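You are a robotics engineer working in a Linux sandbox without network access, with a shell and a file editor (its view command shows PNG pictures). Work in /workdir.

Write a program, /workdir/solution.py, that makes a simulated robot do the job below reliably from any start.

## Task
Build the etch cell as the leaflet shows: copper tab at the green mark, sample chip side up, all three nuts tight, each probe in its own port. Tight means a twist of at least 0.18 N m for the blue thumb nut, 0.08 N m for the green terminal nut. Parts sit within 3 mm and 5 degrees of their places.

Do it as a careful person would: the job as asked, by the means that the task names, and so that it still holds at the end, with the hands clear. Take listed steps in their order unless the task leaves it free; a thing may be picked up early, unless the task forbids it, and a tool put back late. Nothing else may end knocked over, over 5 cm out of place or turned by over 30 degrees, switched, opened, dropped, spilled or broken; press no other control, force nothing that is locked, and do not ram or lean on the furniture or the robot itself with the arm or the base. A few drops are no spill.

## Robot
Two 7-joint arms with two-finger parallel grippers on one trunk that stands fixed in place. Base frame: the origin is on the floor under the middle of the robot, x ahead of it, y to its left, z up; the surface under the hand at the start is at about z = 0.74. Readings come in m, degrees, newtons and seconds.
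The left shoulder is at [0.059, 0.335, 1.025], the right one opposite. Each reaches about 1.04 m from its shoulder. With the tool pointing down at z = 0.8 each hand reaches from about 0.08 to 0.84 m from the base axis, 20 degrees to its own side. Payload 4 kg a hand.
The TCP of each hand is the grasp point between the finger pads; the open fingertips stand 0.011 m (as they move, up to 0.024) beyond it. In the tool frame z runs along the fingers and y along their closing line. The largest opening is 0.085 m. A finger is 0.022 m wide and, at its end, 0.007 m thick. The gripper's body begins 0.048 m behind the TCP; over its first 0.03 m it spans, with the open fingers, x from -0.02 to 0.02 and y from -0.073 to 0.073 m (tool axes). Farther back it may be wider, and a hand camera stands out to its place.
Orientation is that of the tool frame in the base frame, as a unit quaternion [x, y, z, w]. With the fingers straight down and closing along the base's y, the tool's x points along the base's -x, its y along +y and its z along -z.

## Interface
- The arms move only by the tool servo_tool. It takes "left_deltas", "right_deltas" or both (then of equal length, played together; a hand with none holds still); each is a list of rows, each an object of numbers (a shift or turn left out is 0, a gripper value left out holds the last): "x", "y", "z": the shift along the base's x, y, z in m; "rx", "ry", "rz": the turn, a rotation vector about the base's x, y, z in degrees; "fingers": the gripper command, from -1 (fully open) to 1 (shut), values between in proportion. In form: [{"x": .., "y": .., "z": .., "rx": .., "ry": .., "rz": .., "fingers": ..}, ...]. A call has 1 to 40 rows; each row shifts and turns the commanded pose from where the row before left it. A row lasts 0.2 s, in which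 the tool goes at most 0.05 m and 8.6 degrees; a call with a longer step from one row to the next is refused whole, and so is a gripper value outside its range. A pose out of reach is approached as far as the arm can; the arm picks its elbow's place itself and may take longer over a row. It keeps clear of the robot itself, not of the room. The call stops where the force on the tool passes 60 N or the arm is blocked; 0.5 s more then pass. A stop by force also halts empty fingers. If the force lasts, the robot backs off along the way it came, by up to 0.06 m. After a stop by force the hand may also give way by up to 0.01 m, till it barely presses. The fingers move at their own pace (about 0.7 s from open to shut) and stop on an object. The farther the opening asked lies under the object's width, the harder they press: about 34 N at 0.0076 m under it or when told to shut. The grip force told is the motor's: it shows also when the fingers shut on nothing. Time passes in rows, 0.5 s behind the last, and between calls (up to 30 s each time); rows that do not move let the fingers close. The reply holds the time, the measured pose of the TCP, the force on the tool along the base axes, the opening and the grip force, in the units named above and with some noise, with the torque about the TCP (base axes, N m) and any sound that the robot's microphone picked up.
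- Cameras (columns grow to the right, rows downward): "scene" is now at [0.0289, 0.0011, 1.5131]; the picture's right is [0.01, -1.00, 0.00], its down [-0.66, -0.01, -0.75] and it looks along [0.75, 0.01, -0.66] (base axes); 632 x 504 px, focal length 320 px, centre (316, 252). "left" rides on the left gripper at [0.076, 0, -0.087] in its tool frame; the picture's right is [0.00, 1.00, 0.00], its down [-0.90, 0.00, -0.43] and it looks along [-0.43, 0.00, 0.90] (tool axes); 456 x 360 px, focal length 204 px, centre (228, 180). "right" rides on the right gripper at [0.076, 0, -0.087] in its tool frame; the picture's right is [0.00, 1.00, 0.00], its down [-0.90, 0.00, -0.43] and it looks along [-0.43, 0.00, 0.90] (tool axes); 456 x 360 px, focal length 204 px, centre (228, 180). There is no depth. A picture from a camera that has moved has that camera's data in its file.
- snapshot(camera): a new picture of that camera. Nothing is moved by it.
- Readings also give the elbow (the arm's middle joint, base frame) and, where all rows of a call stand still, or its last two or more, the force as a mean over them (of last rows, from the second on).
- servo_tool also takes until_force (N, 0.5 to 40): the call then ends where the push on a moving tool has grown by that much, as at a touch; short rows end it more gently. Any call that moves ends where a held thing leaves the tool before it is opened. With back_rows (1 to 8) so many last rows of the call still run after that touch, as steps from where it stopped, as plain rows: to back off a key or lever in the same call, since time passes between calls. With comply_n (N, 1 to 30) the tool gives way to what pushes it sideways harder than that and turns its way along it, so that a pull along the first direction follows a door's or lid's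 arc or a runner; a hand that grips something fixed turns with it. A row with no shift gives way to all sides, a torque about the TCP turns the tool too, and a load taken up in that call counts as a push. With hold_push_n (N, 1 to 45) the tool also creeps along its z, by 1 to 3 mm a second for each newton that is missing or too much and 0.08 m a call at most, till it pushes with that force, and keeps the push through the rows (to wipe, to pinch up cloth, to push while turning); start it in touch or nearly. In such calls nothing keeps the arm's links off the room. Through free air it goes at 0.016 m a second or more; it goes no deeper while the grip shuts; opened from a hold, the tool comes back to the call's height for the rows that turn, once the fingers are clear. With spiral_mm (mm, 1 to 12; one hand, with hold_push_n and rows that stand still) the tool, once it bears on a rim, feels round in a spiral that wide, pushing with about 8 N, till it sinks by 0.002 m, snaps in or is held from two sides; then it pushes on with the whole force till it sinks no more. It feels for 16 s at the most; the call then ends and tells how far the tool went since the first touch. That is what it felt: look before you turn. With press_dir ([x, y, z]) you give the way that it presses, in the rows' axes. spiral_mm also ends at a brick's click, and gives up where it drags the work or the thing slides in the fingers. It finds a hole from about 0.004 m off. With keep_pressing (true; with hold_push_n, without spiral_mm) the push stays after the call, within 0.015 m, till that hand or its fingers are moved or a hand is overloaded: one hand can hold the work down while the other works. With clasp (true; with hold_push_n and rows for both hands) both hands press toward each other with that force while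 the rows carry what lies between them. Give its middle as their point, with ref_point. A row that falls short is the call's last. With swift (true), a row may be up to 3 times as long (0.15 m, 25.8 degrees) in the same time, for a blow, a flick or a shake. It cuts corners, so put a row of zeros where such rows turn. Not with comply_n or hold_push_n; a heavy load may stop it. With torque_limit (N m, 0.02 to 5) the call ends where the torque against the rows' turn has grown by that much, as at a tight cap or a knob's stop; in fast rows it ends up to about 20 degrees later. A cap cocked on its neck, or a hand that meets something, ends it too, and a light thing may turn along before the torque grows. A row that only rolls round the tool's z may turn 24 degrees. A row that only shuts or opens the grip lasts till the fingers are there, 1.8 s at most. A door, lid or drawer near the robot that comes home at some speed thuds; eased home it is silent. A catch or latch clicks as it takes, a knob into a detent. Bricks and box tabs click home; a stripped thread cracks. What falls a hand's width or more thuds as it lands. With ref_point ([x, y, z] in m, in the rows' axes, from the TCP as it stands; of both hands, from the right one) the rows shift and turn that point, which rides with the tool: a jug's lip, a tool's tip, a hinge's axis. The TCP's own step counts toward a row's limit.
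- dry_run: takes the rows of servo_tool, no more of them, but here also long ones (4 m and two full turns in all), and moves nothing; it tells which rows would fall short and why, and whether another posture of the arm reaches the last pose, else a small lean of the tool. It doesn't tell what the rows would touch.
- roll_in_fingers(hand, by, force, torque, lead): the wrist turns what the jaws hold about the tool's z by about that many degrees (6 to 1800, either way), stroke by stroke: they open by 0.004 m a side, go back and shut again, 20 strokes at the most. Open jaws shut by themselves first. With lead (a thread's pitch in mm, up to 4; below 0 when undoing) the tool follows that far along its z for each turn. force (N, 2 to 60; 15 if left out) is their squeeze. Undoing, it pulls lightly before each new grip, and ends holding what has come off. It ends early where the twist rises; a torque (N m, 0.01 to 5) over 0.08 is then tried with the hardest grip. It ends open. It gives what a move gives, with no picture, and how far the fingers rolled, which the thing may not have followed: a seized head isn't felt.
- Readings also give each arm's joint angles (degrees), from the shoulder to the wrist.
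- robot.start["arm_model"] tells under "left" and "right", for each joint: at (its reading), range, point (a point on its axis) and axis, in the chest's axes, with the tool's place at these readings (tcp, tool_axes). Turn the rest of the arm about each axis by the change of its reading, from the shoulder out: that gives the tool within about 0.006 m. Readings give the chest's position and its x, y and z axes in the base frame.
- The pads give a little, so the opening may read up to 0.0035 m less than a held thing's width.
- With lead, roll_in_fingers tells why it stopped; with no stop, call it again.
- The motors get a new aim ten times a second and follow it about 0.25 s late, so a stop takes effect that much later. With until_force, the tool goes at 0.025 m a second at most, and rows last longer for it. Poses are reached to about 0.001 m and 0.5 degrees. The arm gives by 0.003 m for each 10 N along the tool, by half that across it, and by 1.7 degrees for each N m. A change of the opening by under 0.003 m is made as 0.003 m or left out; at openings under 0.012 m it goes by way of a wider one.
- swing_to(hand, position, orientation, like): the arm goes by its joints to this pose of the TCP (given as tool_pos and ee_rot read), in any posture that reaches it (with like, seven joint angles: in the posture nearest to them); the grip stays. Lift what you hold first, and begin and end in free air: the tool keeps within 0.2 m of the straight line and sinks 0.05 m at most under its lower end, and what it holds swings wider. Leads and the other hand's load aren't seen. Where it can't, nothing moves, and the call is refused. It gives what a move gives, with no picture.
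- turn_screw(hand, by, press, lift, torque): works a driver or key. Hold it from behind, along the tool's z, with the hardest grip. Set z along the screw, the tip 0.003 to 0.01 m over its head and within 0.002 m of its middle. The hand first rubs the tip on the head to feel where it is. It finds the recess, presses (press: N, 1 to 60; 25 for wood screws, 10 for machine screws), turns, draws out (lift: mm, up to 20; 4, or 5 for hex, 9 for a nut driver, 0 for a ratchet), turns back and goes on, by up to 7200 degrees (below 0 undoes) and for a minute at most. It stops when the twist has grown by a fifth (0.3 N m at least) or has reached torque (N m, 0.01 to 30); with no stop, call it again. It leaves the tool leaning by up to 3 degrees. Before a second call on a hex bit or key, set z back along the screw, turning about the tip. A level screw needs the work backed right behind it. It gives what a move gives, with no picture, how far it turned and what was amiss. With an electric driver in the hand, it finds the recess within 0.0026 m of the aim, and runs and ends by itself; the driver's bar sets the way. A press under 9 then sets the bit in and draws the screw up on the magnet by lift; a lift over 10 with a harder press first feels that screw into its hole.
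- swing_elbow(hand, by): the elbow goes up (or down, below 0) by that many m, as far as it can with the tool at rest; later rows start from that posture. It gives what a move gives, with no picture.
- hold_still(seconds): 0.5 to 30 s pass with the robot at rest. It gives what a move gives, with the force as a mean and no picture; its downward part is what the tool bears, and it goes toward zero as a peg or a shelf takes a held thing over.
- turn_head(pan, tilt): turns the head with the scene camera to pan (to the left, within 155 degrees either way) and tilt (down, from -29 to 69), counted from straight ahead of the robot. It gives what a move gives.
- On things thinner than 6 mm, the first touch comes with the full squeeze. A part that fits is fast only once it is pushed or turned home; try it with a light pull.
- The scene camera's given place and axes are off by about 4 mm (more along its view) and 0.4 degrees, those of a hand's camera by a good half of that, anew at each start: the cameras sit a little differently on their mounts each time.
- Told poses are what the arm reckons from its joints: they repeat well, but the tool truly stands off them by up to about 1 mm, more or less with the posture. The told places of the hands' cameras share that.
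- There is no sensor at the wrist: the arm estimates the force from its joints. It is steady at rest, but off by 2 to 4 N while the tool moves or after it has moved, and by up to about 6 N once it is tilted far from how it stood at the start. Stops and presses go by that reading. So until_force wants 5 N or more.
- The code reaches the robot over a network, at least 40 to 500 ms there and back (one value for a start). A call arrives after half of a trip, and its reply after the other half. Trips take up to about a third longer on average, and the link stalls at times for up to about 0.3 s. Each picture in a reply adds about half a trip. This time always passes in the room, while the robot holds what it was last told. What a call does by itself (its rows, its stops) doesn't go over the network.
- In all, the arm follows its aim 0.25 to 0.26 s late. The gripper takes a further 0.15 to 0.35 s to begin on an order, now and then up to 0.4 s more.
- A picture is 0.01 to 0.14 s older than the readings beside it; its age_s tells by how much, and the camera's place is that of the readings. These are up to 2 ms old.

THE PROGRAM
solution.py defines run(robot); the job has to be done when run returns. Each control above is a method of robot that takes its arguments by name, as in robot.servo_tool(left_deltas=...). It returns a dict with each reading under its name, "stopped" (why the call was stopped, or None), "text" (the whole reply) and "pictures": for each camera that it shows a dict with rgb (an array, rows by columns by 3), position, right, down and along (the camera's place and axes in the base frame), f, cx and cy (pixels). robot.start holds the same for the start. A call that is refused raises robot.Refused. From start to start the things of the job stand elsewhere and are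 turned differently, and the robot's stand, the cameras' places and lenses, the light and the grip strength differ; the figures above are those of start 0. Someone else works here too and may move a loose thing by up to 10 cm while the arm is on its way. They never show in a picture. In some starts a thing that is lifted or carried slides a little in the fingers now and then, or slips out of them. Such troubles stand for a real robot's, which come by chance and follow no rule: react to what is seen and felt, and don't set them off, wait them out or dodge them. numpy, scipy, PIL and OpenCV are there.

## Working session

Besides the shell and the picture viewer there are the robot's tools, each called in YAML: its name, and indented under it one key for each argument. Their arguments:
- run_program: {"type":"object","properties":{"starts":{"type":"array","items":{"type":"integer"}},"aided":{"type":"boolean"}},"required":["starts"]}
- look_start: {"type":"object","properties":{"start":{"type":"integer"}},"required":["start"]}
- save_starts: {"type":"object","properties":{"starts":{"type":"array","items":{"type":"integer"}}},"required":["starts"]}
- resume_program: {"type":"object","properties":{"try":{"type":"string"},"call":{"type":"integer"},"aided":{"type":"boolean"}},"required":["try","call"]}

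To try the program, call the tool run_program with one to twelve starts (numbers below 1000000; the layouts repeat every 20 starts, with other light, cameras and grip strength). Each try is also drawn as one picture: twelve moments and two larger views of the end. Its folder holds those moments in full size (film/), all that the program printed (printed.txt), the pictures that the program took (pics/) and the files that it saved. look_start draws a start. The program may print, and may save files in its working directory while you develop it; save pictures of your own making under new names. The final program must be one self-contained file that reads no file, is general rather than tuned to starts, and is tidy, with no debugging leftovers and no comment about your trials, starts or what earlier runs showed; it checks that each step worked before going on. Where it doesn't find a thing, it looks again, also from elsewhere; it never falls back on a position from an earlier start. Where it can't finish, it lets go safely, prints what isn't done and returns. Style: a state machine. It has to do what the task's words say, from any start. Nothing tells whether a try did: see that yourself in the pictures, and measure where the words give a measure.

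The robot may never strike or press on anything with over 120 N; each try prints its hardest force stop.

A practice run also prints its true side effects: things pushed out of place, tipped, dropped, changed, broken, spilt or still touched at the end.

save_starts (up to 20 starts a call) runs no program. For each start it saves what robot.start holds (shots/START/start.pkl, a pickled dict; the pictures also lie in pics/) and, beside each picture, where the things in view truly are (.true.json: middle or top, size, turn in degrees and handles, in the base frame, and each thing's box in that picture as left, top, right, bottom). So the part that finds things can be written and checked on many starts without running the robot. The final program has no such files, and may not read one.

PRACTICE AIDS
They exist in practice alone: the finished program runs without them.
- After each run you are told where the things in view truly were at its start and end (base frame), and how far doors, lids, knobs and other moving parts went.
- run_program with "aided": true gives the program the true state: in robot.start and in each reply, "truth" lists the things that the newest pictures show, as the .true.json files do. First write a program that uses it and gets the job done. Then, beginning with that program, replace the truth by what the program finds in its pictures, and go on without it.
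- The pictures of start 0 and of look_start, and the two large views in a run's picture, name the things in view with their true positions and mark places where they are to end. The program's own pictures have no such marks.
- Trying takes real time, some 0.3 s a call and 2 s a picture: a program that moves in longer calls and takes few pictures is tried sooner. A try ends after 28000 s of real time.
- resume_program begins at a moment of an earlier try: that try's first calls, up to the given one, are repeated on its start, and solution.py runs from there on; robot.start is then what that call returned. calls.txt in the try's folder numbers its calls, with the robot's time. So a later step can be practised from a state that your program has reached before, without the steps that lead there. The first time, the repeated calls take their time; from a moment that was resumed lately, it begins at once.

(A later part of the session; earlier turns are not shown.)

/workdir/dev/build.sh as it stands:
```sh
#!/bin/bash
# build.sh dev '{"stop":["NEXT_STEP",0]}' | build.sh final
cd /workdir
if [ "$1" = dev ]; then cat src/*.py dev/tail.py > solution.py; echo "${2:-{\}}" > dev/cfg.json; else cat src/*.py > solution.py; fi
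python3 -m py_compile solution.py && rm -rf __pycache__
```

resume_program:
  try: "039_start349"
  call: 726
  aided: true

```text
start 349: the program ran to its end; ended at 1825 s after 5 calls; force stops 0; side effects: none; picture: runs/041_start349/film.png
truly, at the start (base frame, m): etch cell base middle [0.65, -0.071, 0.779], turned -89.0 degrees; copper contact plate middle [0.523, 0.217, 0.76], turned 0.0 degrees; beige sample plate middle [0.667, 0.233, 0.761], turned -86.0 degrees; purple chip sample middle [0.525, 0.144, 0.753], turned -86.0 degrees; black seal plate middle [0.745, 0.238, 0.758], turned -86.0 degrees; white cell body middle [0.685, -0.345, 0.775], turned -90.0 degrees; orange spacer ring middle [0.599, -0.382, 0.75], turned 55.0 degrees; grey cell lid middle [0.595, -0.283, 0.756], turned -90.0 degrees; red counter electrode middle [0.762, -0.367, 0.787], turned -90.0 degrees; blue reference electrode middle [0.762, -0.279, 0.787], turned -90.0 degrees; black heat probe middle [0.762, -0.411, 0.787], turned -90.0 degrees; yellow gas tube middle [0.762, -0.323, 0.787], turned -90.0 degrees; blue thumb nut middle [0.535, -0.373, 0.756], turned 90.0 degrees; blue thumb nut middle [0.535, -0.431, 0.756], turned 90.0 degrees; green terminal nut middle [0.515, 0.303, 0.756], turned 94.0 degrees; probe parts board middle [0.64, -0.345, 0.767], turned -90.0 degrees
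truly, at the end (base frame, m): etch cell base middle [0.65, -0.071, 0.779], turned -89.0 degrees; copper contact plate middle [0.626, -0.071, 0.77], turned -89.0 degrees; beige sample plate middle [0.65, -0.071, 0.771], turned -89.0 degrees; purple chip sample middle [0.65, -0.071, 0.771], turned -87.0 degrees; black seal plate middle [0.65, -0.071, 0.778], turned -89.0 degrees; white cell body middle [0.649, -0.071, 0.808], turned -89.0 degrees; orange spacer ring middle [0.649, 0.014, 0.795], turned 85.0 degrees; grey cell lid middle [0.595, -0.283, 0.756], turned -90.0 degrees; red counter electrode middle [0.762, -0.367, 0.787], turned -90.0 degrees; blue reference electrode middle [0.762, -0.279, 0.787], turned -90.0 degrees; black heat probe middle [0.762, -0.411, 0.787], turned -90.0 degrees; yellow gas tube middle [0.762, -0.323, 0.787], turned -90.0 degrees; blue thumb nut middle [0.648, 0.015, 0.806], turned 116.0 degrees; green terminal nut middle [0.594, -0.072, 0.774], turned -12.0 degrees; probe parts board middle [0.64, -0.345, 0.767], turned -90.0 degrees; plate parts board middle [0.635, 0.231, 0.748], turned -86.0 degrees
reply of the resumed call: fingers rolled: 1.0 | strokes: 2 | stopped: the twist at the wrist rose to the torque asked for
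left before [{'name': 'green terminal nut', 'centre': [0.594, -0.072, 0.774], 'size': [0.022, 0.022, 0.016], 'yaw': -11.0, 'tilt': 0, 'foot_top_z': [0.766, 0.782]}]
0.09 fingers rolled: 1.0 | strokes: 2 | stopped: the twist at the wrist rose to the torque asked for
after [{'name': 'green terminal nut', 'centre': [0.594, -0.072, 0.774], 'size': [0.022, 0.022, 0.016], 'yaw': -11.0, 'tilt': 0, 'foot_top_z': [0.766, 0.782]}]
0.12 fingers rolled: 1.0 | strokes: 2 | stopped: the twist at the wrist rose to the torque asked for
after [{'name': 'green terminal nut', 'centre': [0.594, -0.072, 0.774], 'size': [0.022, 0.022, 0.016], 'yaw': -12.0, 'tilt': 0, 'foot_top_z': [0.766, 0.782]}]
```

```bash
cd /workdir; dev/build.sh final; cmp solution.py final_039.py && cmp solution.py runs/039_start301/solution.py && echo "solution.py = the tested final build"
```

```text
solution.py = the tested final build
```

run_program:
  starts: [602,627,655,676,684,708,731,753,761,789,806,838]
  aided: false

```text
start 602: the program ran to its end; ended at 2284 s after 993 calls; force stops 0; side effects: none; picture: runs/042_start602/film.png
truly, at the start (base frame, m): etch cell base middle [0.676, -0.035, 0.779], turned -85.0 degrees; copper contact plate middle [0.564, 0.269, 0.765], turned -90.0 degrees; beige sample plate middle [0.665, 0.269, 0.761], turned -90.0 degrees; purple chip sample middle [0.518, 0.189, 0.753], turned -90.0 degrees; black seal plate middle [0.743, 0.27, 0.758], turned -90.0 degrees; white cell body middle [0.685, -0.295, 0.775], turned -90.0 degrees; orange spacer ring middle [0.509, -0.259, 0.75], turned 151.0 degrees; orange spacer ring middle [0.611, -0.389, 0.75], turned 65.0 degrees; grey cell lid middle [0.595, -0.233, 0.756], turned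 -90.0 degrees; red counter electrode middle [0.762, -0.317, 0.787], turned -90.0 degrees; blue reference electrode middle [0.762, -0.229, 0.787], turned -90.0 degrees; black heat probe middle [0.762, -0.361, 0.787], turned -90.0 degrees; yellow gas tube middle [0.762, -0.273, 0.787], turned -90.0 degrees; blue thumb nut middle [0.535, -0.323, 0.756], turned 90.0 degrees; blue thumb nut middle [0.559, -0.39, 0.756], turned 135.0 degrees; green terminal nut middle [0.518, 0.349, 0.756], turned 90.0 degrees
truly, at the end (base frame, m): etch cell base middle [0.676, -0.035, 0.779], turned -85.0 degrees; copper contact plate middle [0.652, -0.037, 0.77], turned -85.0 degrees; beige sample plate middle [0.676, -0.036, 0.771], turned -85.0 degrees; white cell body middle [0.675, -0.035, 0.808], turned -85.0 degrees; grey cell lid middle [0.675, -0.035, 0.838], turned -85.0 degrees; yellow gas tube middle [0.678, -0.069, 0.839], turned -34.0 degrees; blue thumb nut middle [0.668, 0.051, 0.806], turned 115.0 degrees; blue thumb nut middle [0.683, -0.121, 0.806], turned 138.0 degrees; green terminal nut middle [0.62, -0.04, 0.774], turned -20.0 degrees; plate parts board middle [0.633, 0.269, 0.748], turned -90.0 degrees; probe parts board middle [0.64, -0.295, 0.767], turned -90.0 degrees
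yellow probe: it is not seen in its seat
yellow probe: looking for it
The etch cell is built.

start 627: the program ran to its end; ended at 2148 s after 955 calls; force stops 0; side effects: none; picture: runs/042_start627/film.png
truly, at the start (base frame, m): etch cell base middle [0.658, 0.025, 0.779], turned -96.0 degrees; copper contact plate middle [0.572, 0.303, 0.765], turned -88.0 degrees; beige sample plate middle [0.673, 0.306, 0.761], turned -88.0 degrees; purple chip sample middle [0.528, 0.221, 0.753], turned -88.0 degrees; black seal plate middle [0.751, 0.308, 0.758], turned -88.0 degrees; white cell body middle [0.685, -0.245, 0.775], turned -90.0 degrees; orange spacer ring middle [0.472, -0.293, 0.742], turned 25.0 degrees; orange spacer ring middle [0.6, -0.329, 0.75], turned -90.0 degrees; grey cell lid middle [0.595, -0.183, 0.756], turned -90.0 degrees; red counter electrode middle [0.762, -0.267, 0.787], turned -90.0 degrees; blue reference electrode middle [0.762, -0.179, 0.787], turned -90.0 degrees; black heat probe middle [0.762, -0.311, 0.787], turned -90.0 degrees; yellow gas tube middle [0.762, -0.223, 0.787], turned -90.0 degrees; blue thumb nut middle [0.529, -0.285, 0.756], turned -90.0 degrees; blue thumb nut middle [0.535, -0.331, 0.756], turned 90.0 degrees; green terminal nut middle [0.523, 0.381, 0.756], turned 92.0 degrees
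truly, at the end (base frame, m): etch cell base middle [0.658, 0.025, 0.779], turned -96.0 degrees; copper contact plate middle [0.634, 0.027, 0.77], turned -96.0 degrees; beige sample plate middle [0.658, 0.025, 0.771], turned -96.0 degrees; white cell body middle [0.657, 0.025, 0.808], turned -96.0 degrees; orange spacer ring middle [0.649, -0.06, 0.795], turned 114.0 degrees; grey cell lid middle [0.658, 0.024, 0.838], turned -96.0 degrees; blue thumb nut middle [0.667, 0.111, 0.806], turned -45.0 degrees; blue thumb nut middle [0.648, -0.06, 0.806], turned 94.0 degrees; green terminal nut middle [0.602, 0.03, 0.774], turned -21.0 degrees; plate parts board middle [0.641, 0.305, 0.748], turned -88.0 degrees; probe parts board middle [0.64, -0.245, 0.767], turned -90.0 degrees
beige sample plate: the left hand did not get where it was sent: stopped in row 8 (left hand): the held thing left the tool; the commanded pose is now the measured one
beige sample plate: looking for it
purple chip sample: it is no longer where it was seen
purple chip sample: looking for it
The etch cell is built.

start 655: the program ran to its end; ended at 2456 s after 1172 calls; force stops 0; side effects: none; picture: runs/042_start655/film.png
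truly, at the start (base frame, m): etch cell base middle [0.634, -0.033, 0.779], turned -90.0 degrees; copper contact plate middle [0.547, 0.261, 0.765], turned -94.0 degrees; beige sample plate middle [0.648, 0.255, 0.761], turned -94.0 degrees; purple chip sample middle [0.497, 0.184, 0.753], turned -94.0 degrees; black seal plate middle [0.726, 0.25, 0.758], turned -94.0 degrees; white cell body middle [0.685, -0.295, 0.775], turned -90.0 degrees; orange spacer ring middle [0.627, -0.333, 0.75], turned 110.0 degrees; orange spacer ring middle [0.6, -0.379, 0.75], turned -90.0 degrees; grey cell lid middle [0.595, -0.233, 0.756], turned -90.0 degrees; red counter electrode middle [0.762, -0.317, 0.787], turned -90.0 degrees; blue reference electrode middle [0.762, -0.229, 0.787], turned -90.0 degrees; black heat probe middle [0.762, -0.361, 0.787], turned -90.0 degrees; yellow gas tube middle [0.762, -0.273, 0.787], turned -90.0 degrees; blue thumb nut middle [0.511, -0.312, 0.756], turned -84.0 degrees; blue thumb nut middle [0.535, -0.381, 0.756], turned 90.0 degrees; green terminal nut middle [0.507, 0.344, 0.756], turned 86.0 degrees
truly, at the end (base frame, m): etch cell base middle [0.634, -0.033, 0.779], turned -90.0 degrees; copper contact plate middle [0.611, -0.032, 0.77], turned -90.0 degrees; beige sample plate middle [0.635, -0.033, 0.771], turned -90.0 degrees; black seal plate middle [0.634, -0.033, 0.778], turned -90.0 degrees; white cell body middle [0.634, -0.033, 0.808], turned -91.0 degrees; grey cell lid middle [0.635, -0.033, 0.838], turned -91.0 degrees; red counter electrode middle [0.636, 0.001, 0.839], turned -30.0 degrees; blue reference electrode middle [0.635, -0.022, 0.839], turned -45.0 degrees; blue thumb nut middle [0.635, 0.053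, 0.806], turned -77.0 degrees; blue thumb nut middle [0.634, -0.119, 0.806], turned 68.0 degrees; green terminal nut middle [0.579, -0.032, 0.774], turned 146.0 degrees; plate parts board middle [0.616, 0.257, 0.748], turned -94.0 degrees; probe parts board middle [0.64, -0.295, 0.767], turned -90.0 degrees
blue thumb nut: it is no longer where it was seen
blue thumb nut: the right hand did not get where it was sent: stopped in row 5 (right hand): the held thing left the tool; the commanded pose is now the measured one
blue thumb nut: looking for it
blue thumb nut: it is no longer where it was seen
blue thumb nut: the left hand did not get where it was sent: stopped in row 22 (left hand): the held thing left the tool; the commanded pose is now the measured one
blue thumb nut: looking for it
blue thumb nut: the right hand did not get where it was sent: stopped in row 10 (right hand): the held thing left the tool; the commanded pose is now the measured one
blue thumb nut: looking for it
green terminal nut: the left hand did not get where it was sent: stopped in row 14 (left hand): the held thing left the tool; the commanded pose is now the measured one
green terminal nut: looking for it
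grey lid: it is no longer where it was seen
grey lid: looking for it
black probe: the right hand did not get where it was sent: stopped in row 16 (right hand): the held thing left the tool; the commanded pose is now the measured one
The etch cell is built.

start 676: the program ran to its end; ended at 2105 s after 939 calls; force stops 0; side effects: none; picture: runs/042_start676/film.png
truly, at the start (base frame, m): etch cell base middle [0.648, -0.033, 0.779], turned -89.0 degrees; copper contact plate middle [0.577, 0.251, 0.765], turned -90.0 degrees; beige sample plate middle [0.678, 0.251, 0.761], turned -90.0 degrees; purple chip sample middle [0.532, 0.17, 0.753], turned -90.0 degrees; black seal plate middle [0.756, 0.252, 0.758], turned -90.0 degrees; white cell body middle [0.685, -0.295, 0.775], turned -90.0 degrees; orange spacer ring middle [0.513, -0.26, 0.75], turned -69.0 degrees; orange spacer ring middle [0.563, -0.37, 0.75], turned -69.0 degrees; grey cell lid middle [0.595, -0.233, 0.756], turned -90.0 degrees; red counter electrode middle [0.762, -0.317, 0.787], turned -90.0 degrees; blue reference electrode middle [0.762, -0.229, 0.787], turned -90.0 degrees; black heat probe middle [0.762, -0.361, 0.787], turned -90.0 degrees; yellow gas tube middle [0.762, -0.273, 0.787], turned -90.0 degrees; blue thumb nut middle [0.515, -0.339, 0.756], turned 72.0 degrees; blue thumb nut middle [0.587, -0.457, 0.748], turned -27.0 degrees; green terminal nut middle [0.485, 0.36, 0.748], turned -28.0 degrees
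truly, at the end (base frame, m): etch cell base middle [0.648, -0.033, 0.779], turned -89.0 degrees; copper contact plate middle [0.624, -0.034, 0.77], turned -89.0 degrees; beige sample plate middle [0.647, -0.033, 0.771], turned -89.0 degrees; white cell body middle [0.648, -0.034, 0.808], turned -89.0 degrees; orange spacer ring middle [0.649, -0.12, 0.795], turned -39.0 degrees; grey cell lid middle [0.648, -0.034, 0.838], turned -89.0 degrees; red counter electrode middle [0.647, 0.0, 0.839], turned -32.0 degrees; blue reference electrode middle [0.648, -0.022, 0.839], turned -45.0 degrees; black heat probe middle [0.648, -0.046, 0.839], turned -15.0 degrees; blue thumb nut middle [0.646, 0.053, 0.806], turned 36.0 degrees; blue thumb nut middle [0.649, -0.119, 0.806], turned -20.0 degrees; green terminal nut middle [0.592, -0.034, 0.774], turned -121.0 degrees; probe parts board middle [0.64, -0.295, 0.767], turned -90.0 degrees; plate parts board middle [0.646, 0.251, 0.748], turned -90.0 degrees
blue thumb nut: the right hand did not get where it was sent: stopped in row 10 (right hand): the held thing left the tool; the commanded pose is now the measured one
blue thumb nut: looking for it
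green terminal nut: the left hand did not get where it was sent: stopped in row 11 (left hand): the held thing left the tool; the commanded pose is now the measured one
green terminal nut: looking for it
green terminal nut: the left hand did not get where it was sent: stopped in row 5 (left hand): the held thing left the tool; the commanded pose is now the measured one
green terminal nut: looking for it
grey lid: looking for it
The etch cell is built.

start 684: the program ran to its end; ended at 1960 s after 898 calls; force stops 0; side effects: none; picture: runs/042_start684/film.png
truly, at the start (base frame, m): etch cell base middle [0.644, 0.017, 0.779], turned -93.0 degrees; copper contact plate middle [0.571, 0.285, 0.765], turned -90.0 degrees; beige sample plate middle [0.672, 0.285, 0.761], turned -90.0 degrees; purple chip sample middle [0.525, 0.205, 0.753], turned -90.0 degrees; black seal plate middle [0.75, 0.285, 0.758], turned -90.0 degrees; white cell body middle [0.685, -0.245, 0.775], turned -90.0 degrees; orange spacer ring middle [0.526, -0.225, 0.75], turned -12.0 degrees; orange spacer ring middle [0.605, -0.342, 0.75], turned -146.0 degrees; grey cell lid middle [0.595, -0.183, 0.756], turned -90.0 degrees; red counter electrode middle [0.762, -0.267, 0.787], turned -90.0 degrees; blue reference electrode middle [0.762, -0.179, 0.787], turned -90.0 degrees; black heat probe middle [0.762, -0.311, 0.787], turned -90.0 degrees; yellow gas tube middle [0.762, -0.223, 0.787], turned -90.0 degrees; blue thumb nut middle [0.532, -0.302, 0.756], turned -175.0 degrees; blue thumb nut middle [0.511, -0.351, 0.756], turned 54.0 degrees; green terminal nut middle [0.687, 0.431, 0.75], turned 4.0 degrees
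truly, at the end (base frame, m): etch cell base middle [0.644, 0.017, 0.779], turned -93.0 degrees; copper contact plate middle [0.62, 0.018, 0.77], turned -93.0 degrees; beige sample plate middle [0.644, 0.017, 0.771], turned -93.0 degrees; purple chip sample middle [0.643, 0.017, 0.771], turned -105.0 degrees; black seal plate middle [0.643, 0.016, 0.778], turned -93.0 degrees; white cell body middle [0.644, 0.017, 0.808], turned -93.0 degrees; orange spacer ring middle [0.639, -0.068, 0.795], turned -147.0 degrees; grey cell lid middle [0.643, 0.017, 0.838], turned -93.0 degrees; red counter electrode middle [0.645, 0.05, 0.839], turned -74.0 degrees; blue reference electrode middle [0.644, 0.028, 0.839], turned -45.0 degrees; black heat probe middle [0.643, 0.005, 0.839], turned -31.0 degrees; yellow gas tube middle [0.641, -0.017, 0.839], turned -45.0 degrees; blue thumb nut middle [0.649, 0.103, 0.806], turned -132.0 degrees; blue thumb nut middle [0.639, -0.069, 0.806], turned 52.0 degrees; green terminal nut middle [0.588, 0.019, 0.774], turned 156.0 degrees; plate parts board middle [0.64, 0.285, 0.748], turned -90.0 degrees
The etch cell is built.

start 708: the program ran to its end; ended at 2269 s after 955 calls; force stops 0; side effects: none; picture: runs/042_start708/film.png
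truly, at the start (base frame, m): etch cell base middle [0.639, -0.025, 0.779], turned -94.0 degrees; copper contact plate middle [0.571, 0.235, 0.765], turned -90.0 degrees; beige sample plate middle [0.672, 0.235, 0.761], turned -90.0 degrees; purple chip sample middle [0.525, 0.155, 0.753], turned -90.0 degrees; black seal plate middle [0.75, 0.235, 0.758], turned -90.0 degrees; white cell body middle [0.685, -0.295, 0.775], turned -90.0 degrees; orange spacer ring middle [0.6, -0.326, 0.75], turned 32.0 degrees; grey cell lid middle [0.595, -0.233, 0.756], turned -90.0 degrees; red counter electrode middle [0.762, -0.317, 0.787], turned -90.0 degrees; blue reference electrode middle [0.762, -0.229, 0.787], turned -90.0 degrees; black heat probe middle [0.762, -0.361, 0.787], turned -90.0 degrees; yellow gas tube middle [0.762, -0.273, 0.787], turned -90.0 degrees; blue thumb nut middle [0.528, -0.369, 0.756], turned 2.0 degrees; blue thumb nut middle [0.576, -0.398, 0.756], turned -78.0 degrees; green terminal nut middle [0.48, 0.306, 0.75], turned 81.0 degrees; plate parts board middle [0.64, 0.235, 0.748], turned -90.0 degrees
truly, at the end (base frame, m): etch cell base middle [0.639, -0.025, 0.779], turned -94.0 degrees; copper contact plate middle [0.615, -0.023, 0.77], turned -94.0 degrees; beige sample plate middle [0.64, -0.025, 0.771], turned -94.0 degrees; black seal plate middle [0.639, -0.025, 0.778], turned -94.0 degrees; white cell body middle [0.639, -0.025, 0.808], turned -94.0 degrees; grey cell lid middle [0.64, -0.026, 0.838], turned -94.0 degrees; red counter electrode middle [0.642, 0.008, 0.839], turned -45.0 degrees; blue reference electrode middle [0.641, -0.014, 0.839], turned -31.0 degrees; black heat probe middle [0.639, -0.037, 0.839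], turned -14.0 degrees; yellow gas tube middle [0.637, -0.06, 0.839], turned -45.0 degrees; blue thumb nut middle [0.645, 0.061, 0.806], turned 48.0 degrees; blue thumb nut middle [0.633, -0.111, 0.806], turned -73.0 degrees; green terminal nut middle [0.583, -0.021, 0.774], turned 122.0 degrees; probe parts board middle [0.64, -0.295, 0.767], turned -90.0 degrees; plate parts board middle [0.64, 0.235, 0.748], turned -90.0 degrees
The etch cell is built.

start 731: the program ran to its end; ended at 2122 s after 953 calls; force stops 0; side effects: none; picture: runs/042_start731/film.png
truly, at the start (base frame, m): etch cell base middle [0.642, -0.025, 0.779], turned -91.0 degrees; copper contact plate middle [0.564, 0.257, 0.765], turned -86.0 degrees; beige sample plate middle [0.664, 0.264, 0.761], turned -86.0 degrees; purple chip sample middle [0.523, 0.174, 0.753], turned -86.0 degrees; black seal plate middle [0.742, 0.269, 0.758], turned -86.0 degrees; white cell body middle [0.685, -0.295, 0.775], turned -90.0 degrees; orange spacer ring middle [0.528, -0.251, 0.75], turned -157.0 degrees; orange spacer ring middle [0.6, -0.379, 0.75], turned -90.0 degrees; grey cell lid middle [0.595, -0.233, 0.756], turned -90.0 degrees; red counter electrode middle [0.762, -0.317, 0.787], turned -90.0 degrees; blue reference electrode middle [0.762, -0.229, 0.787], turned -90.0 degrees; black heat probe middle [0.762, -0.361, 0.787], turned -90.0 degrees; yellow gas tube middle [0.762, -0.273, 0.787], turned -90.0 degrees; blue thumb nut middle [0.479, -0.266, 0.75], turned 56.0 degrees; blue thumb nut middle [0.508, -0.383, 0.756], turned 102.0 degrees; green terminal nut middle [0.496, 0.258, 0.756], turned 0.0 degrees
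truly, at the end (base frame, m): etch cell base middle [0.642, -0.025, 0.779], turned -91.0 degrees; copper contact plate middle [0.618, -0.025, 0.77], turned -91.0 degrees; beige sample plate middle [0.642, -0.025, 0.771], turned -91.0 degrees; white cell body middle [0.642, -0.025, 0.808], turned -91.0 degrees; orange spacer ring middle [0.644, 0.061, 0.795], turned -142.0 degrees; orange spacer ring middle [0.641, -0.111, 0.795], turned -61.0 degrees; grey cell lid middle [0.642, -0.024, 0.838], turned -91.0 degrees; blue thumb nut middle [0.644, 0.061, 0.806], turned 92.0 degrees; blue thumb nut middle [0.641, -0.111, 0.806], turned 111.0 degrees; green terminal nut middle [0.586, -0.025, 0.774], turned -114.0 degrees; probe parts board middle [0.641, -0.295, 0.767], turned -90.0 degrees; plate parts board middle [0.633, 0.262, 0.748], turned -86.0 degrees
copper plate: the left hand did not get where it was sent: stopped in row 15 (left hand): the held thing left the tool; the commanded pose is now the measured one
copper plate: looking for it
blue thumb nut: it is no longer where it was seen
blue thumb nut: looking for it
The etch cell is built.

start 753: the program ran to its end; ended at 2209 s after 951 calls; force stops 0; side effects: none; picture: runs/042_start753/film.png
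truly, at the start (base frame, m): etch cell base middle [0.63, -0.076, 0.779], turned -94.0 degrees; copper contact plate middle [0.571, 0.185, 0.765], turned -90.0 degrees; beige sample plate middle [0.672, 0.185, 0.761], turned -90.0 degrees; purple chip sample middle [0.525, 0.105, 0.753], turned -90.0 degrees; black seal plate middle [0.75, 0.185, 0.758], turned -90.0 degrees; white cell body middle [0.685, -0.345, 0.775], turned -90.0 degrees; orange spacer ring middle [0.578, -0.402, 0.75], turned -20.0 degrees; orange spacer ring middle [0.617, -0.441, 0.75], turned 7.0 degrees; grey cell lid middle [0.595, -0.283, 0.756], turned -90.0 degrees; red counter electrode middle [0.762, -0.367, 0.787], turned -90.0 degrees; blue reference electrode middle [0.762, -0.279, 0.787], turned -90.0 degrees; black heat probe middle [0.762, -0.411, 0.787], turned -90.0 degrees; yellow gas tube middle [0.762, -0.323, 0.787], turned -90.0 degrees; blue thumb nut middle [0.535, -0.373, 0.756], turned 90.0 degrees; blue thumb nut middle [0.535, -0.431, 0.756], turned 90.0 degrees; green terminal nut middle [0.689, 0.329, 0.75], turned -18.0 degrees
truly, at the end (base frame, m): etch cell base middle [0.63, -0.076, 0.779], turned -94.0 degrees; copper contact plate middle [0.607, -0.074, 0.77], turned -94.0 degrees; beige sample plate middle [0.631, -0.077, 0.771], turned -94.0 degrees; black seal plate middle [0.631, -0.077, 0.778], turned -94.0 degrees; white cell body middle [0.631, -0.076, 0.808], turned -94.0 degrees; orange spacer ring middle [0.624, -0.162, 0.795], turned 7.0 degrees; grey cell lid middle [0.631, -0.076, 0.838], turned -94.0 degrees; blue thumb nut middle [0.637, 0.009, 0.806], turned 105.0 degrees; blue thumb nut middle [0.624, -0.162, 0.806], turned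 85.0 degrees; green terminal nut middle [0.575, -0.072, 0.774], turned -129.0 degrees; probe parts board middle [0.64, -0.345, 0.767], turned -90.0 degrees
orange ring: it is no longer where it was seen
orange ring: looking for it
green terminal nut: looking for it
The etch cell is built.

start 761: the program ran to its end; ended at 2020 s after 949 calls; force stops 0; side effects: none; picture: runs/042_start761/film.png
truly, at the start (base frame, m): etch cell base middle [0.667, -0.028, 0.779], turned -89.0 degrees; copper contact plate middle [0.576, 0.301, 0.765], turned -98.0 degrees; beige sample plate middle [0.672, 0.235, 0.761], turned -90.0 degrees; purple chip sample middle [0.525, 0.155, 0.753], turned -90.0 degrees; black seal plate middle [0.75, 0.235, 0.758], turned -90.0 degrees; white cell body middle [0.685, -0.295, 0.775], turned -90.0 degrees; orange spacer ring middle [0.608, -0.341, 0.75], turned 25.0 degrees; orange spacer ring middle [0.58, -0.394, 0.75], turned -122.0 degrees; grey cell lid middle [0.595, -0.233, 0.756], turned -90.0 degrees; red counter electrode middle [0.762, -0.317, 0.787], turned -90.0 degrees; blue reference electrode middle [0.762, -0.229, 0.787], turned -90.0 degrees; black heat probe middle [0.762, -0.361, 0.787], turned -90.0 degrees; yellow gas tube middle [0.762, -0.273, 0.787], turned -90.0 degrees; blue thumb nut middle [0.535, -0.323, 0.756], turned 90.0 degrees; blue thumb nut middle [0.535, -0.381, 0.756], turned 90.0 degrees; green terminal nut middle [0.466, 0.357, 0.75], turned 79.0 degrees
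truly, at the end (base frame, m): etch cell base middle [0.666, -0.028, 0.779], turned -89.0 degrees; copper contact plate middle [0.642, -0.028, 0.77], turned -89.0 degrees; beige sample plate middle [0.667, -0.028, 0.771], turned -89.0 degrees; white cell body middle [0.666, -0.028, 0.808], turned -89.0 degrees; grey cell lid middle [0.667, -0.028, 0.838], turned -89.0 degrees; blue thumb nut middle [0.666, 0.058, 0.806], turned -135.0 degrees; blue thumb nut middle [0.667, -0.114, 0.806], turned 99.0 degrees; green terminal nut middle [0.61, -0.029, 0.774], turned 153.0 degrees; probe parts board middle [0.64, -0.295, 0.767], turned -90.0 degrees; plate parts board middle [0.64, 0.235, 0.748], turned -90.0 degrees
blue thumb nut: the left hand did not get where it was sent: stopped in row 12 (left hand): the held thing left the tool; the commanded pose is now the measured one
blue thumb nut: looking for it
The etch cell is built.

start 789: the program ran to its end; ended at 1906 s after 845 calls; force stops 0; side effects: none; picture: runs/042_start789/film.png
truly, at the start (base frame, m): etch cell base middle [0.65, -0.071, 0.779], turned -89.0 degrees; copper contact plate middle [0.523, 0.217, 0.76], turned 0.0 degrees; beige sample plate middle [0.667, 0.233, 0.761], turned -86.0 degrees; purple chip sample middle [0.525, 0.144, 0.753], turned -86.0 degrees; black seal plate middle [0.745, 0.238, 0.758], turned -86.0 degrees; white cell body middle [0.685, -0.345, 0.775], turned -90.0 degrees; orange spacer ring middle [0.599, -0.382, 0.75], turned 55.0 degrees; grey cell lid middle [0.595, -0.283, 0.756], turned -90.0 degrees; red counter electrode middle [0.762, -0.367, 0.787], turned -90.0 degrees; blue reference electrode middle [0.762, -0.279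, 0.787], turned -90.0 degrees; black heat probe middle [0.762, -0.411, 0.787], turned -90.0 degrees; yellow gas tube middle [0.762, -0.323, 0.787], turned -90.0 degrees; blue thumb nut middle [0.535, -0.373, 0.756], turned 90.0 degrees; blue thumb nut middle [0.535, -0.431, 0.756], turned 90.0 degrees; green terminal nut middle [0.515, 0.303, 0.756], turned 94.0 degrees; probe parts board middle [0.64, -0.345, 0.767], turned -90.0 degrees
truly, at the end (base frame, m): etch cell base middle [0.65, -0.071, 0.779], turned -89.0 degrees; copper contact plate middle [0.626, -0.072, 0.77], turned -89.0 degrees; beige sample plate middle [0.65, -0.071, 0.771], turned -89.0 degrees; white cell body middle [0.65, -0.072, 0.808], turned -89.0 degrees; orange spacer ring middle [0.651, -0.157, 0.795], turned 103.0 degrees; orange spacer ring middle [0.648, 0.014, 0.795], turned 85.0 degrees; grey cell lid middle [0.651, -0.072, 0.838], turned -89.0 degrees; red counter electrode middle [0.65, -0.038, 0.839], turned -14.0 degrees; blue reference electrode middle [0.651, -0.06, 0.839], turned -30.0 degrees; black heat probe middle [0.651, -0.084, 0.839], turned -15.0 degrees; yellow gas tube middle [0.651, -0.106, 0.839], turned -30.0 degrees; blue thumb nut middle [0.648, 0.015, 0.806], turned 111.0 degrees; blue thumb nut middle [0.651, -0.157, 0.806], turned 102.0 degrees; green terminal nut middle [0.594, -0.073, 0.774], turned -13.0 degrees; probe parts board middle [0.64, -0.345, 0.767], turned -90.0 degrees; plate parts board middle [0.635, 0.231, 0.748], turned -86.0 degrees
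The etch cell is built.

start 806: the program ran to its end; ended at 2313 s after 1131 calls; force stops 0; side effects: none; picture: runs/042_start806/film.png
truly, at the start (base frame, m): etch cell base middle [0.668, -0.092, 0.779], turned -90.0 degrees; copper contact plate middle [0.553, 0.298, 0.761], turned 98.0 degrees; beige sample plate middle [0.672, 0.185, 0.761], turned -90.0 degrees; purple chip sample middle [0.525, 0.105, 0.753], turned -90.0 degrees; black seal plate middle [0.75, 0.185, 0.758], turned -90.0 degrees; white cell body middle [0.685, -0.345, 0.775], turned -90.0 degrees; orange spacer ring middle [0.6, -0.373, 0.75], turned -90.0 degrees; orange spacer ring middle [0.6, -0.429, 0.75], turned -90.0 degrees; grey cell lid middle [0.595, -0.283, 0.756], turned -90.0 degrees; red counter electrode middle [0.762, -0.367, 0.787], turned -90.0 degrees; blue reference electrode middle [0.762, -0.279, 0.787], turned -90.0 degrees; black heat probe middle [0.762, -0.411, 0.787], turned -90.0 degrees; yellow gas tube middle [0.762, -0.323, 0.787], turned -90.0 degrees; blue thumb nut middle [0.515, -0.336, 0.756], turned 99.0 degrees; blue thumb nut middle [0.613, -0.527, 0.748], turned -94.0 degrees; green terminal nut middle [0.813, 0.155, 0.75], turned 78.0 degrees
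truly, at the end (base frame, m): etch cell base middle [0.668, -0.092, 0.779], turned -90.0 degrees; copper contact plate middle [0.644, -0.092, 0.77], turned -90.0 degrees; beige sample plate middle [0.668, -0.093, 0.771], turned -90.0 degrees; white cell body middle [0.668, -0.092, 0.808], turned -90.0 degrees; grey cell lid middle [0.668, -0.093, 0.838], turned -90.0 degrees; blue thumb nut middle [0.668, -0.006, 0.806], turned 109.0 degrees; blue thumb nut middle [0.668, -0.178, 0.806], turned 48.0 degrees; green terminal nut middle [0.612, -0.093, 0.774], turned 68.0 degrees; probe parts board middle [0.64, -0.345, 0.767], turned -90.0 degrees
beige sample plate: the left hand did not get where it was sent: stopped in row 7 (left hand): the held thing left the tool; the commanded pose is now the measured one
beige sample plate: the left hand did not get where it was sent: stopped in row 15 (left hand): the held thing left the tool; the commanded pose is now the measured one
beige sample plate: looking for it
purple chip sample: it is no longer where it was seen
orange ring: the right hand did not get where it was sent: stopped in row 12 (right hand): the held thing left the tool; the commanded pose is now the measured one
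orange ring: looking for it
yellow probe: the right hand did not get where it was sent: stopped in row 7 (right hand): the held thing left the tool; the commanded pose is now the measured one
The etch cell is built.

start 838: the program ran to its end; ended at 2663 s after 1063 calls; force stops 0; side effects: none; picture: runs/042_start838/film.png
truly, at the start (base frame, m): etch cell base middle [0.646, 0.068, 0.779], turned -93.0 degrees; copper contact plate middle [0.571, 0.335, 0.765], turned -90.0 degrees; beige sample plate middle [0.672, 0.335, 0.761], turned -90.0 degrees; purple chip sample middle [0.525, 0.255, 0.753], turned -90.0 degrees; black seal plate middle [0.75, 0.335, 0.758], turned -90.0 degrees; white cell body middle [0.685, -0.195, 0.775], turned -90.0 degrees; orange spacer ring middle [0.607, -0.233, 0.75], turned -176.0 degrees; orange spacer ring middle [0.521, -0.169, 0.75], turned 57.0 degrees; grey cell lid middle [0.595, -0.133, 0.756], turned -90.0 degrees; red counter electrode middle [0.762, -0.217, 0.787], turned -90.0 degrees; blue reference electrode middle [0.762, -0.129, 0.787], turned -90.0 degrees; black heat probe middle [0.762, -0.261, 0.787], turned -90.0 degrees; yellow gas tube middle [0.762, -0.173, 0.787], turned -90.0 degrees; blue thumb nut middle [0.536, -0.287, 0.756], turned 22.0 degrees; blue thumb nut middle [0.464, -0.315, 0.752], turned -12.0 degrees; green terminal nut middle [0.466, 0.399, 0.75], turned -78.0 degrees
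truly, at the end (base frame, m): etch cell base middle [0.646, 0.068, 0.779], turned -93.0 degrees; copper contact plate middle [0.622, 0.069, 0.77], turned -93.0 degrees; beige sample plate middle [0.647, 0.068, 0.771], turned -93.0 degrees; white cell body middle [0.646, 0.068, 0.808], turned -93.0 degrees; grey cell lid middle [0.646, 0.068, 0.838], turned -93.0 degrees; red counter electrode middle [0.648, 0.102, 0.839], turned -74.0 degrees; blue reference electrode middle [0.647, 0.079, 0.839], turned -74.0 degrees; black heat probe middle [0.646, 0.056, 0.839], turned -75.0 degrees; yellow gas tube middle [0.645, 0.033, 0.839], turned -59.0 degrees; blue thumb nut middle [0.65, 0.154, 0.806], turned 42.0 degrees; blue thumb nut middle [0.642, -0.018, 0.806], turned -21.0 degrees; green terminal nut middle [0.59, 0.07, 0.774], turned 168.0 degrees; plate parts board middle [0.64, 0.335, 0.748], turned -90.0 degrees
blue thumb nut: the left hand did not get where it was sent: stopped in row 4 (left hand): the held thing left the tool; the commanded pose is now the measured one
black probe: looking for it
black probe: it is nowhere to be seen
black probe: looking for it
The etch cell is built.
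```

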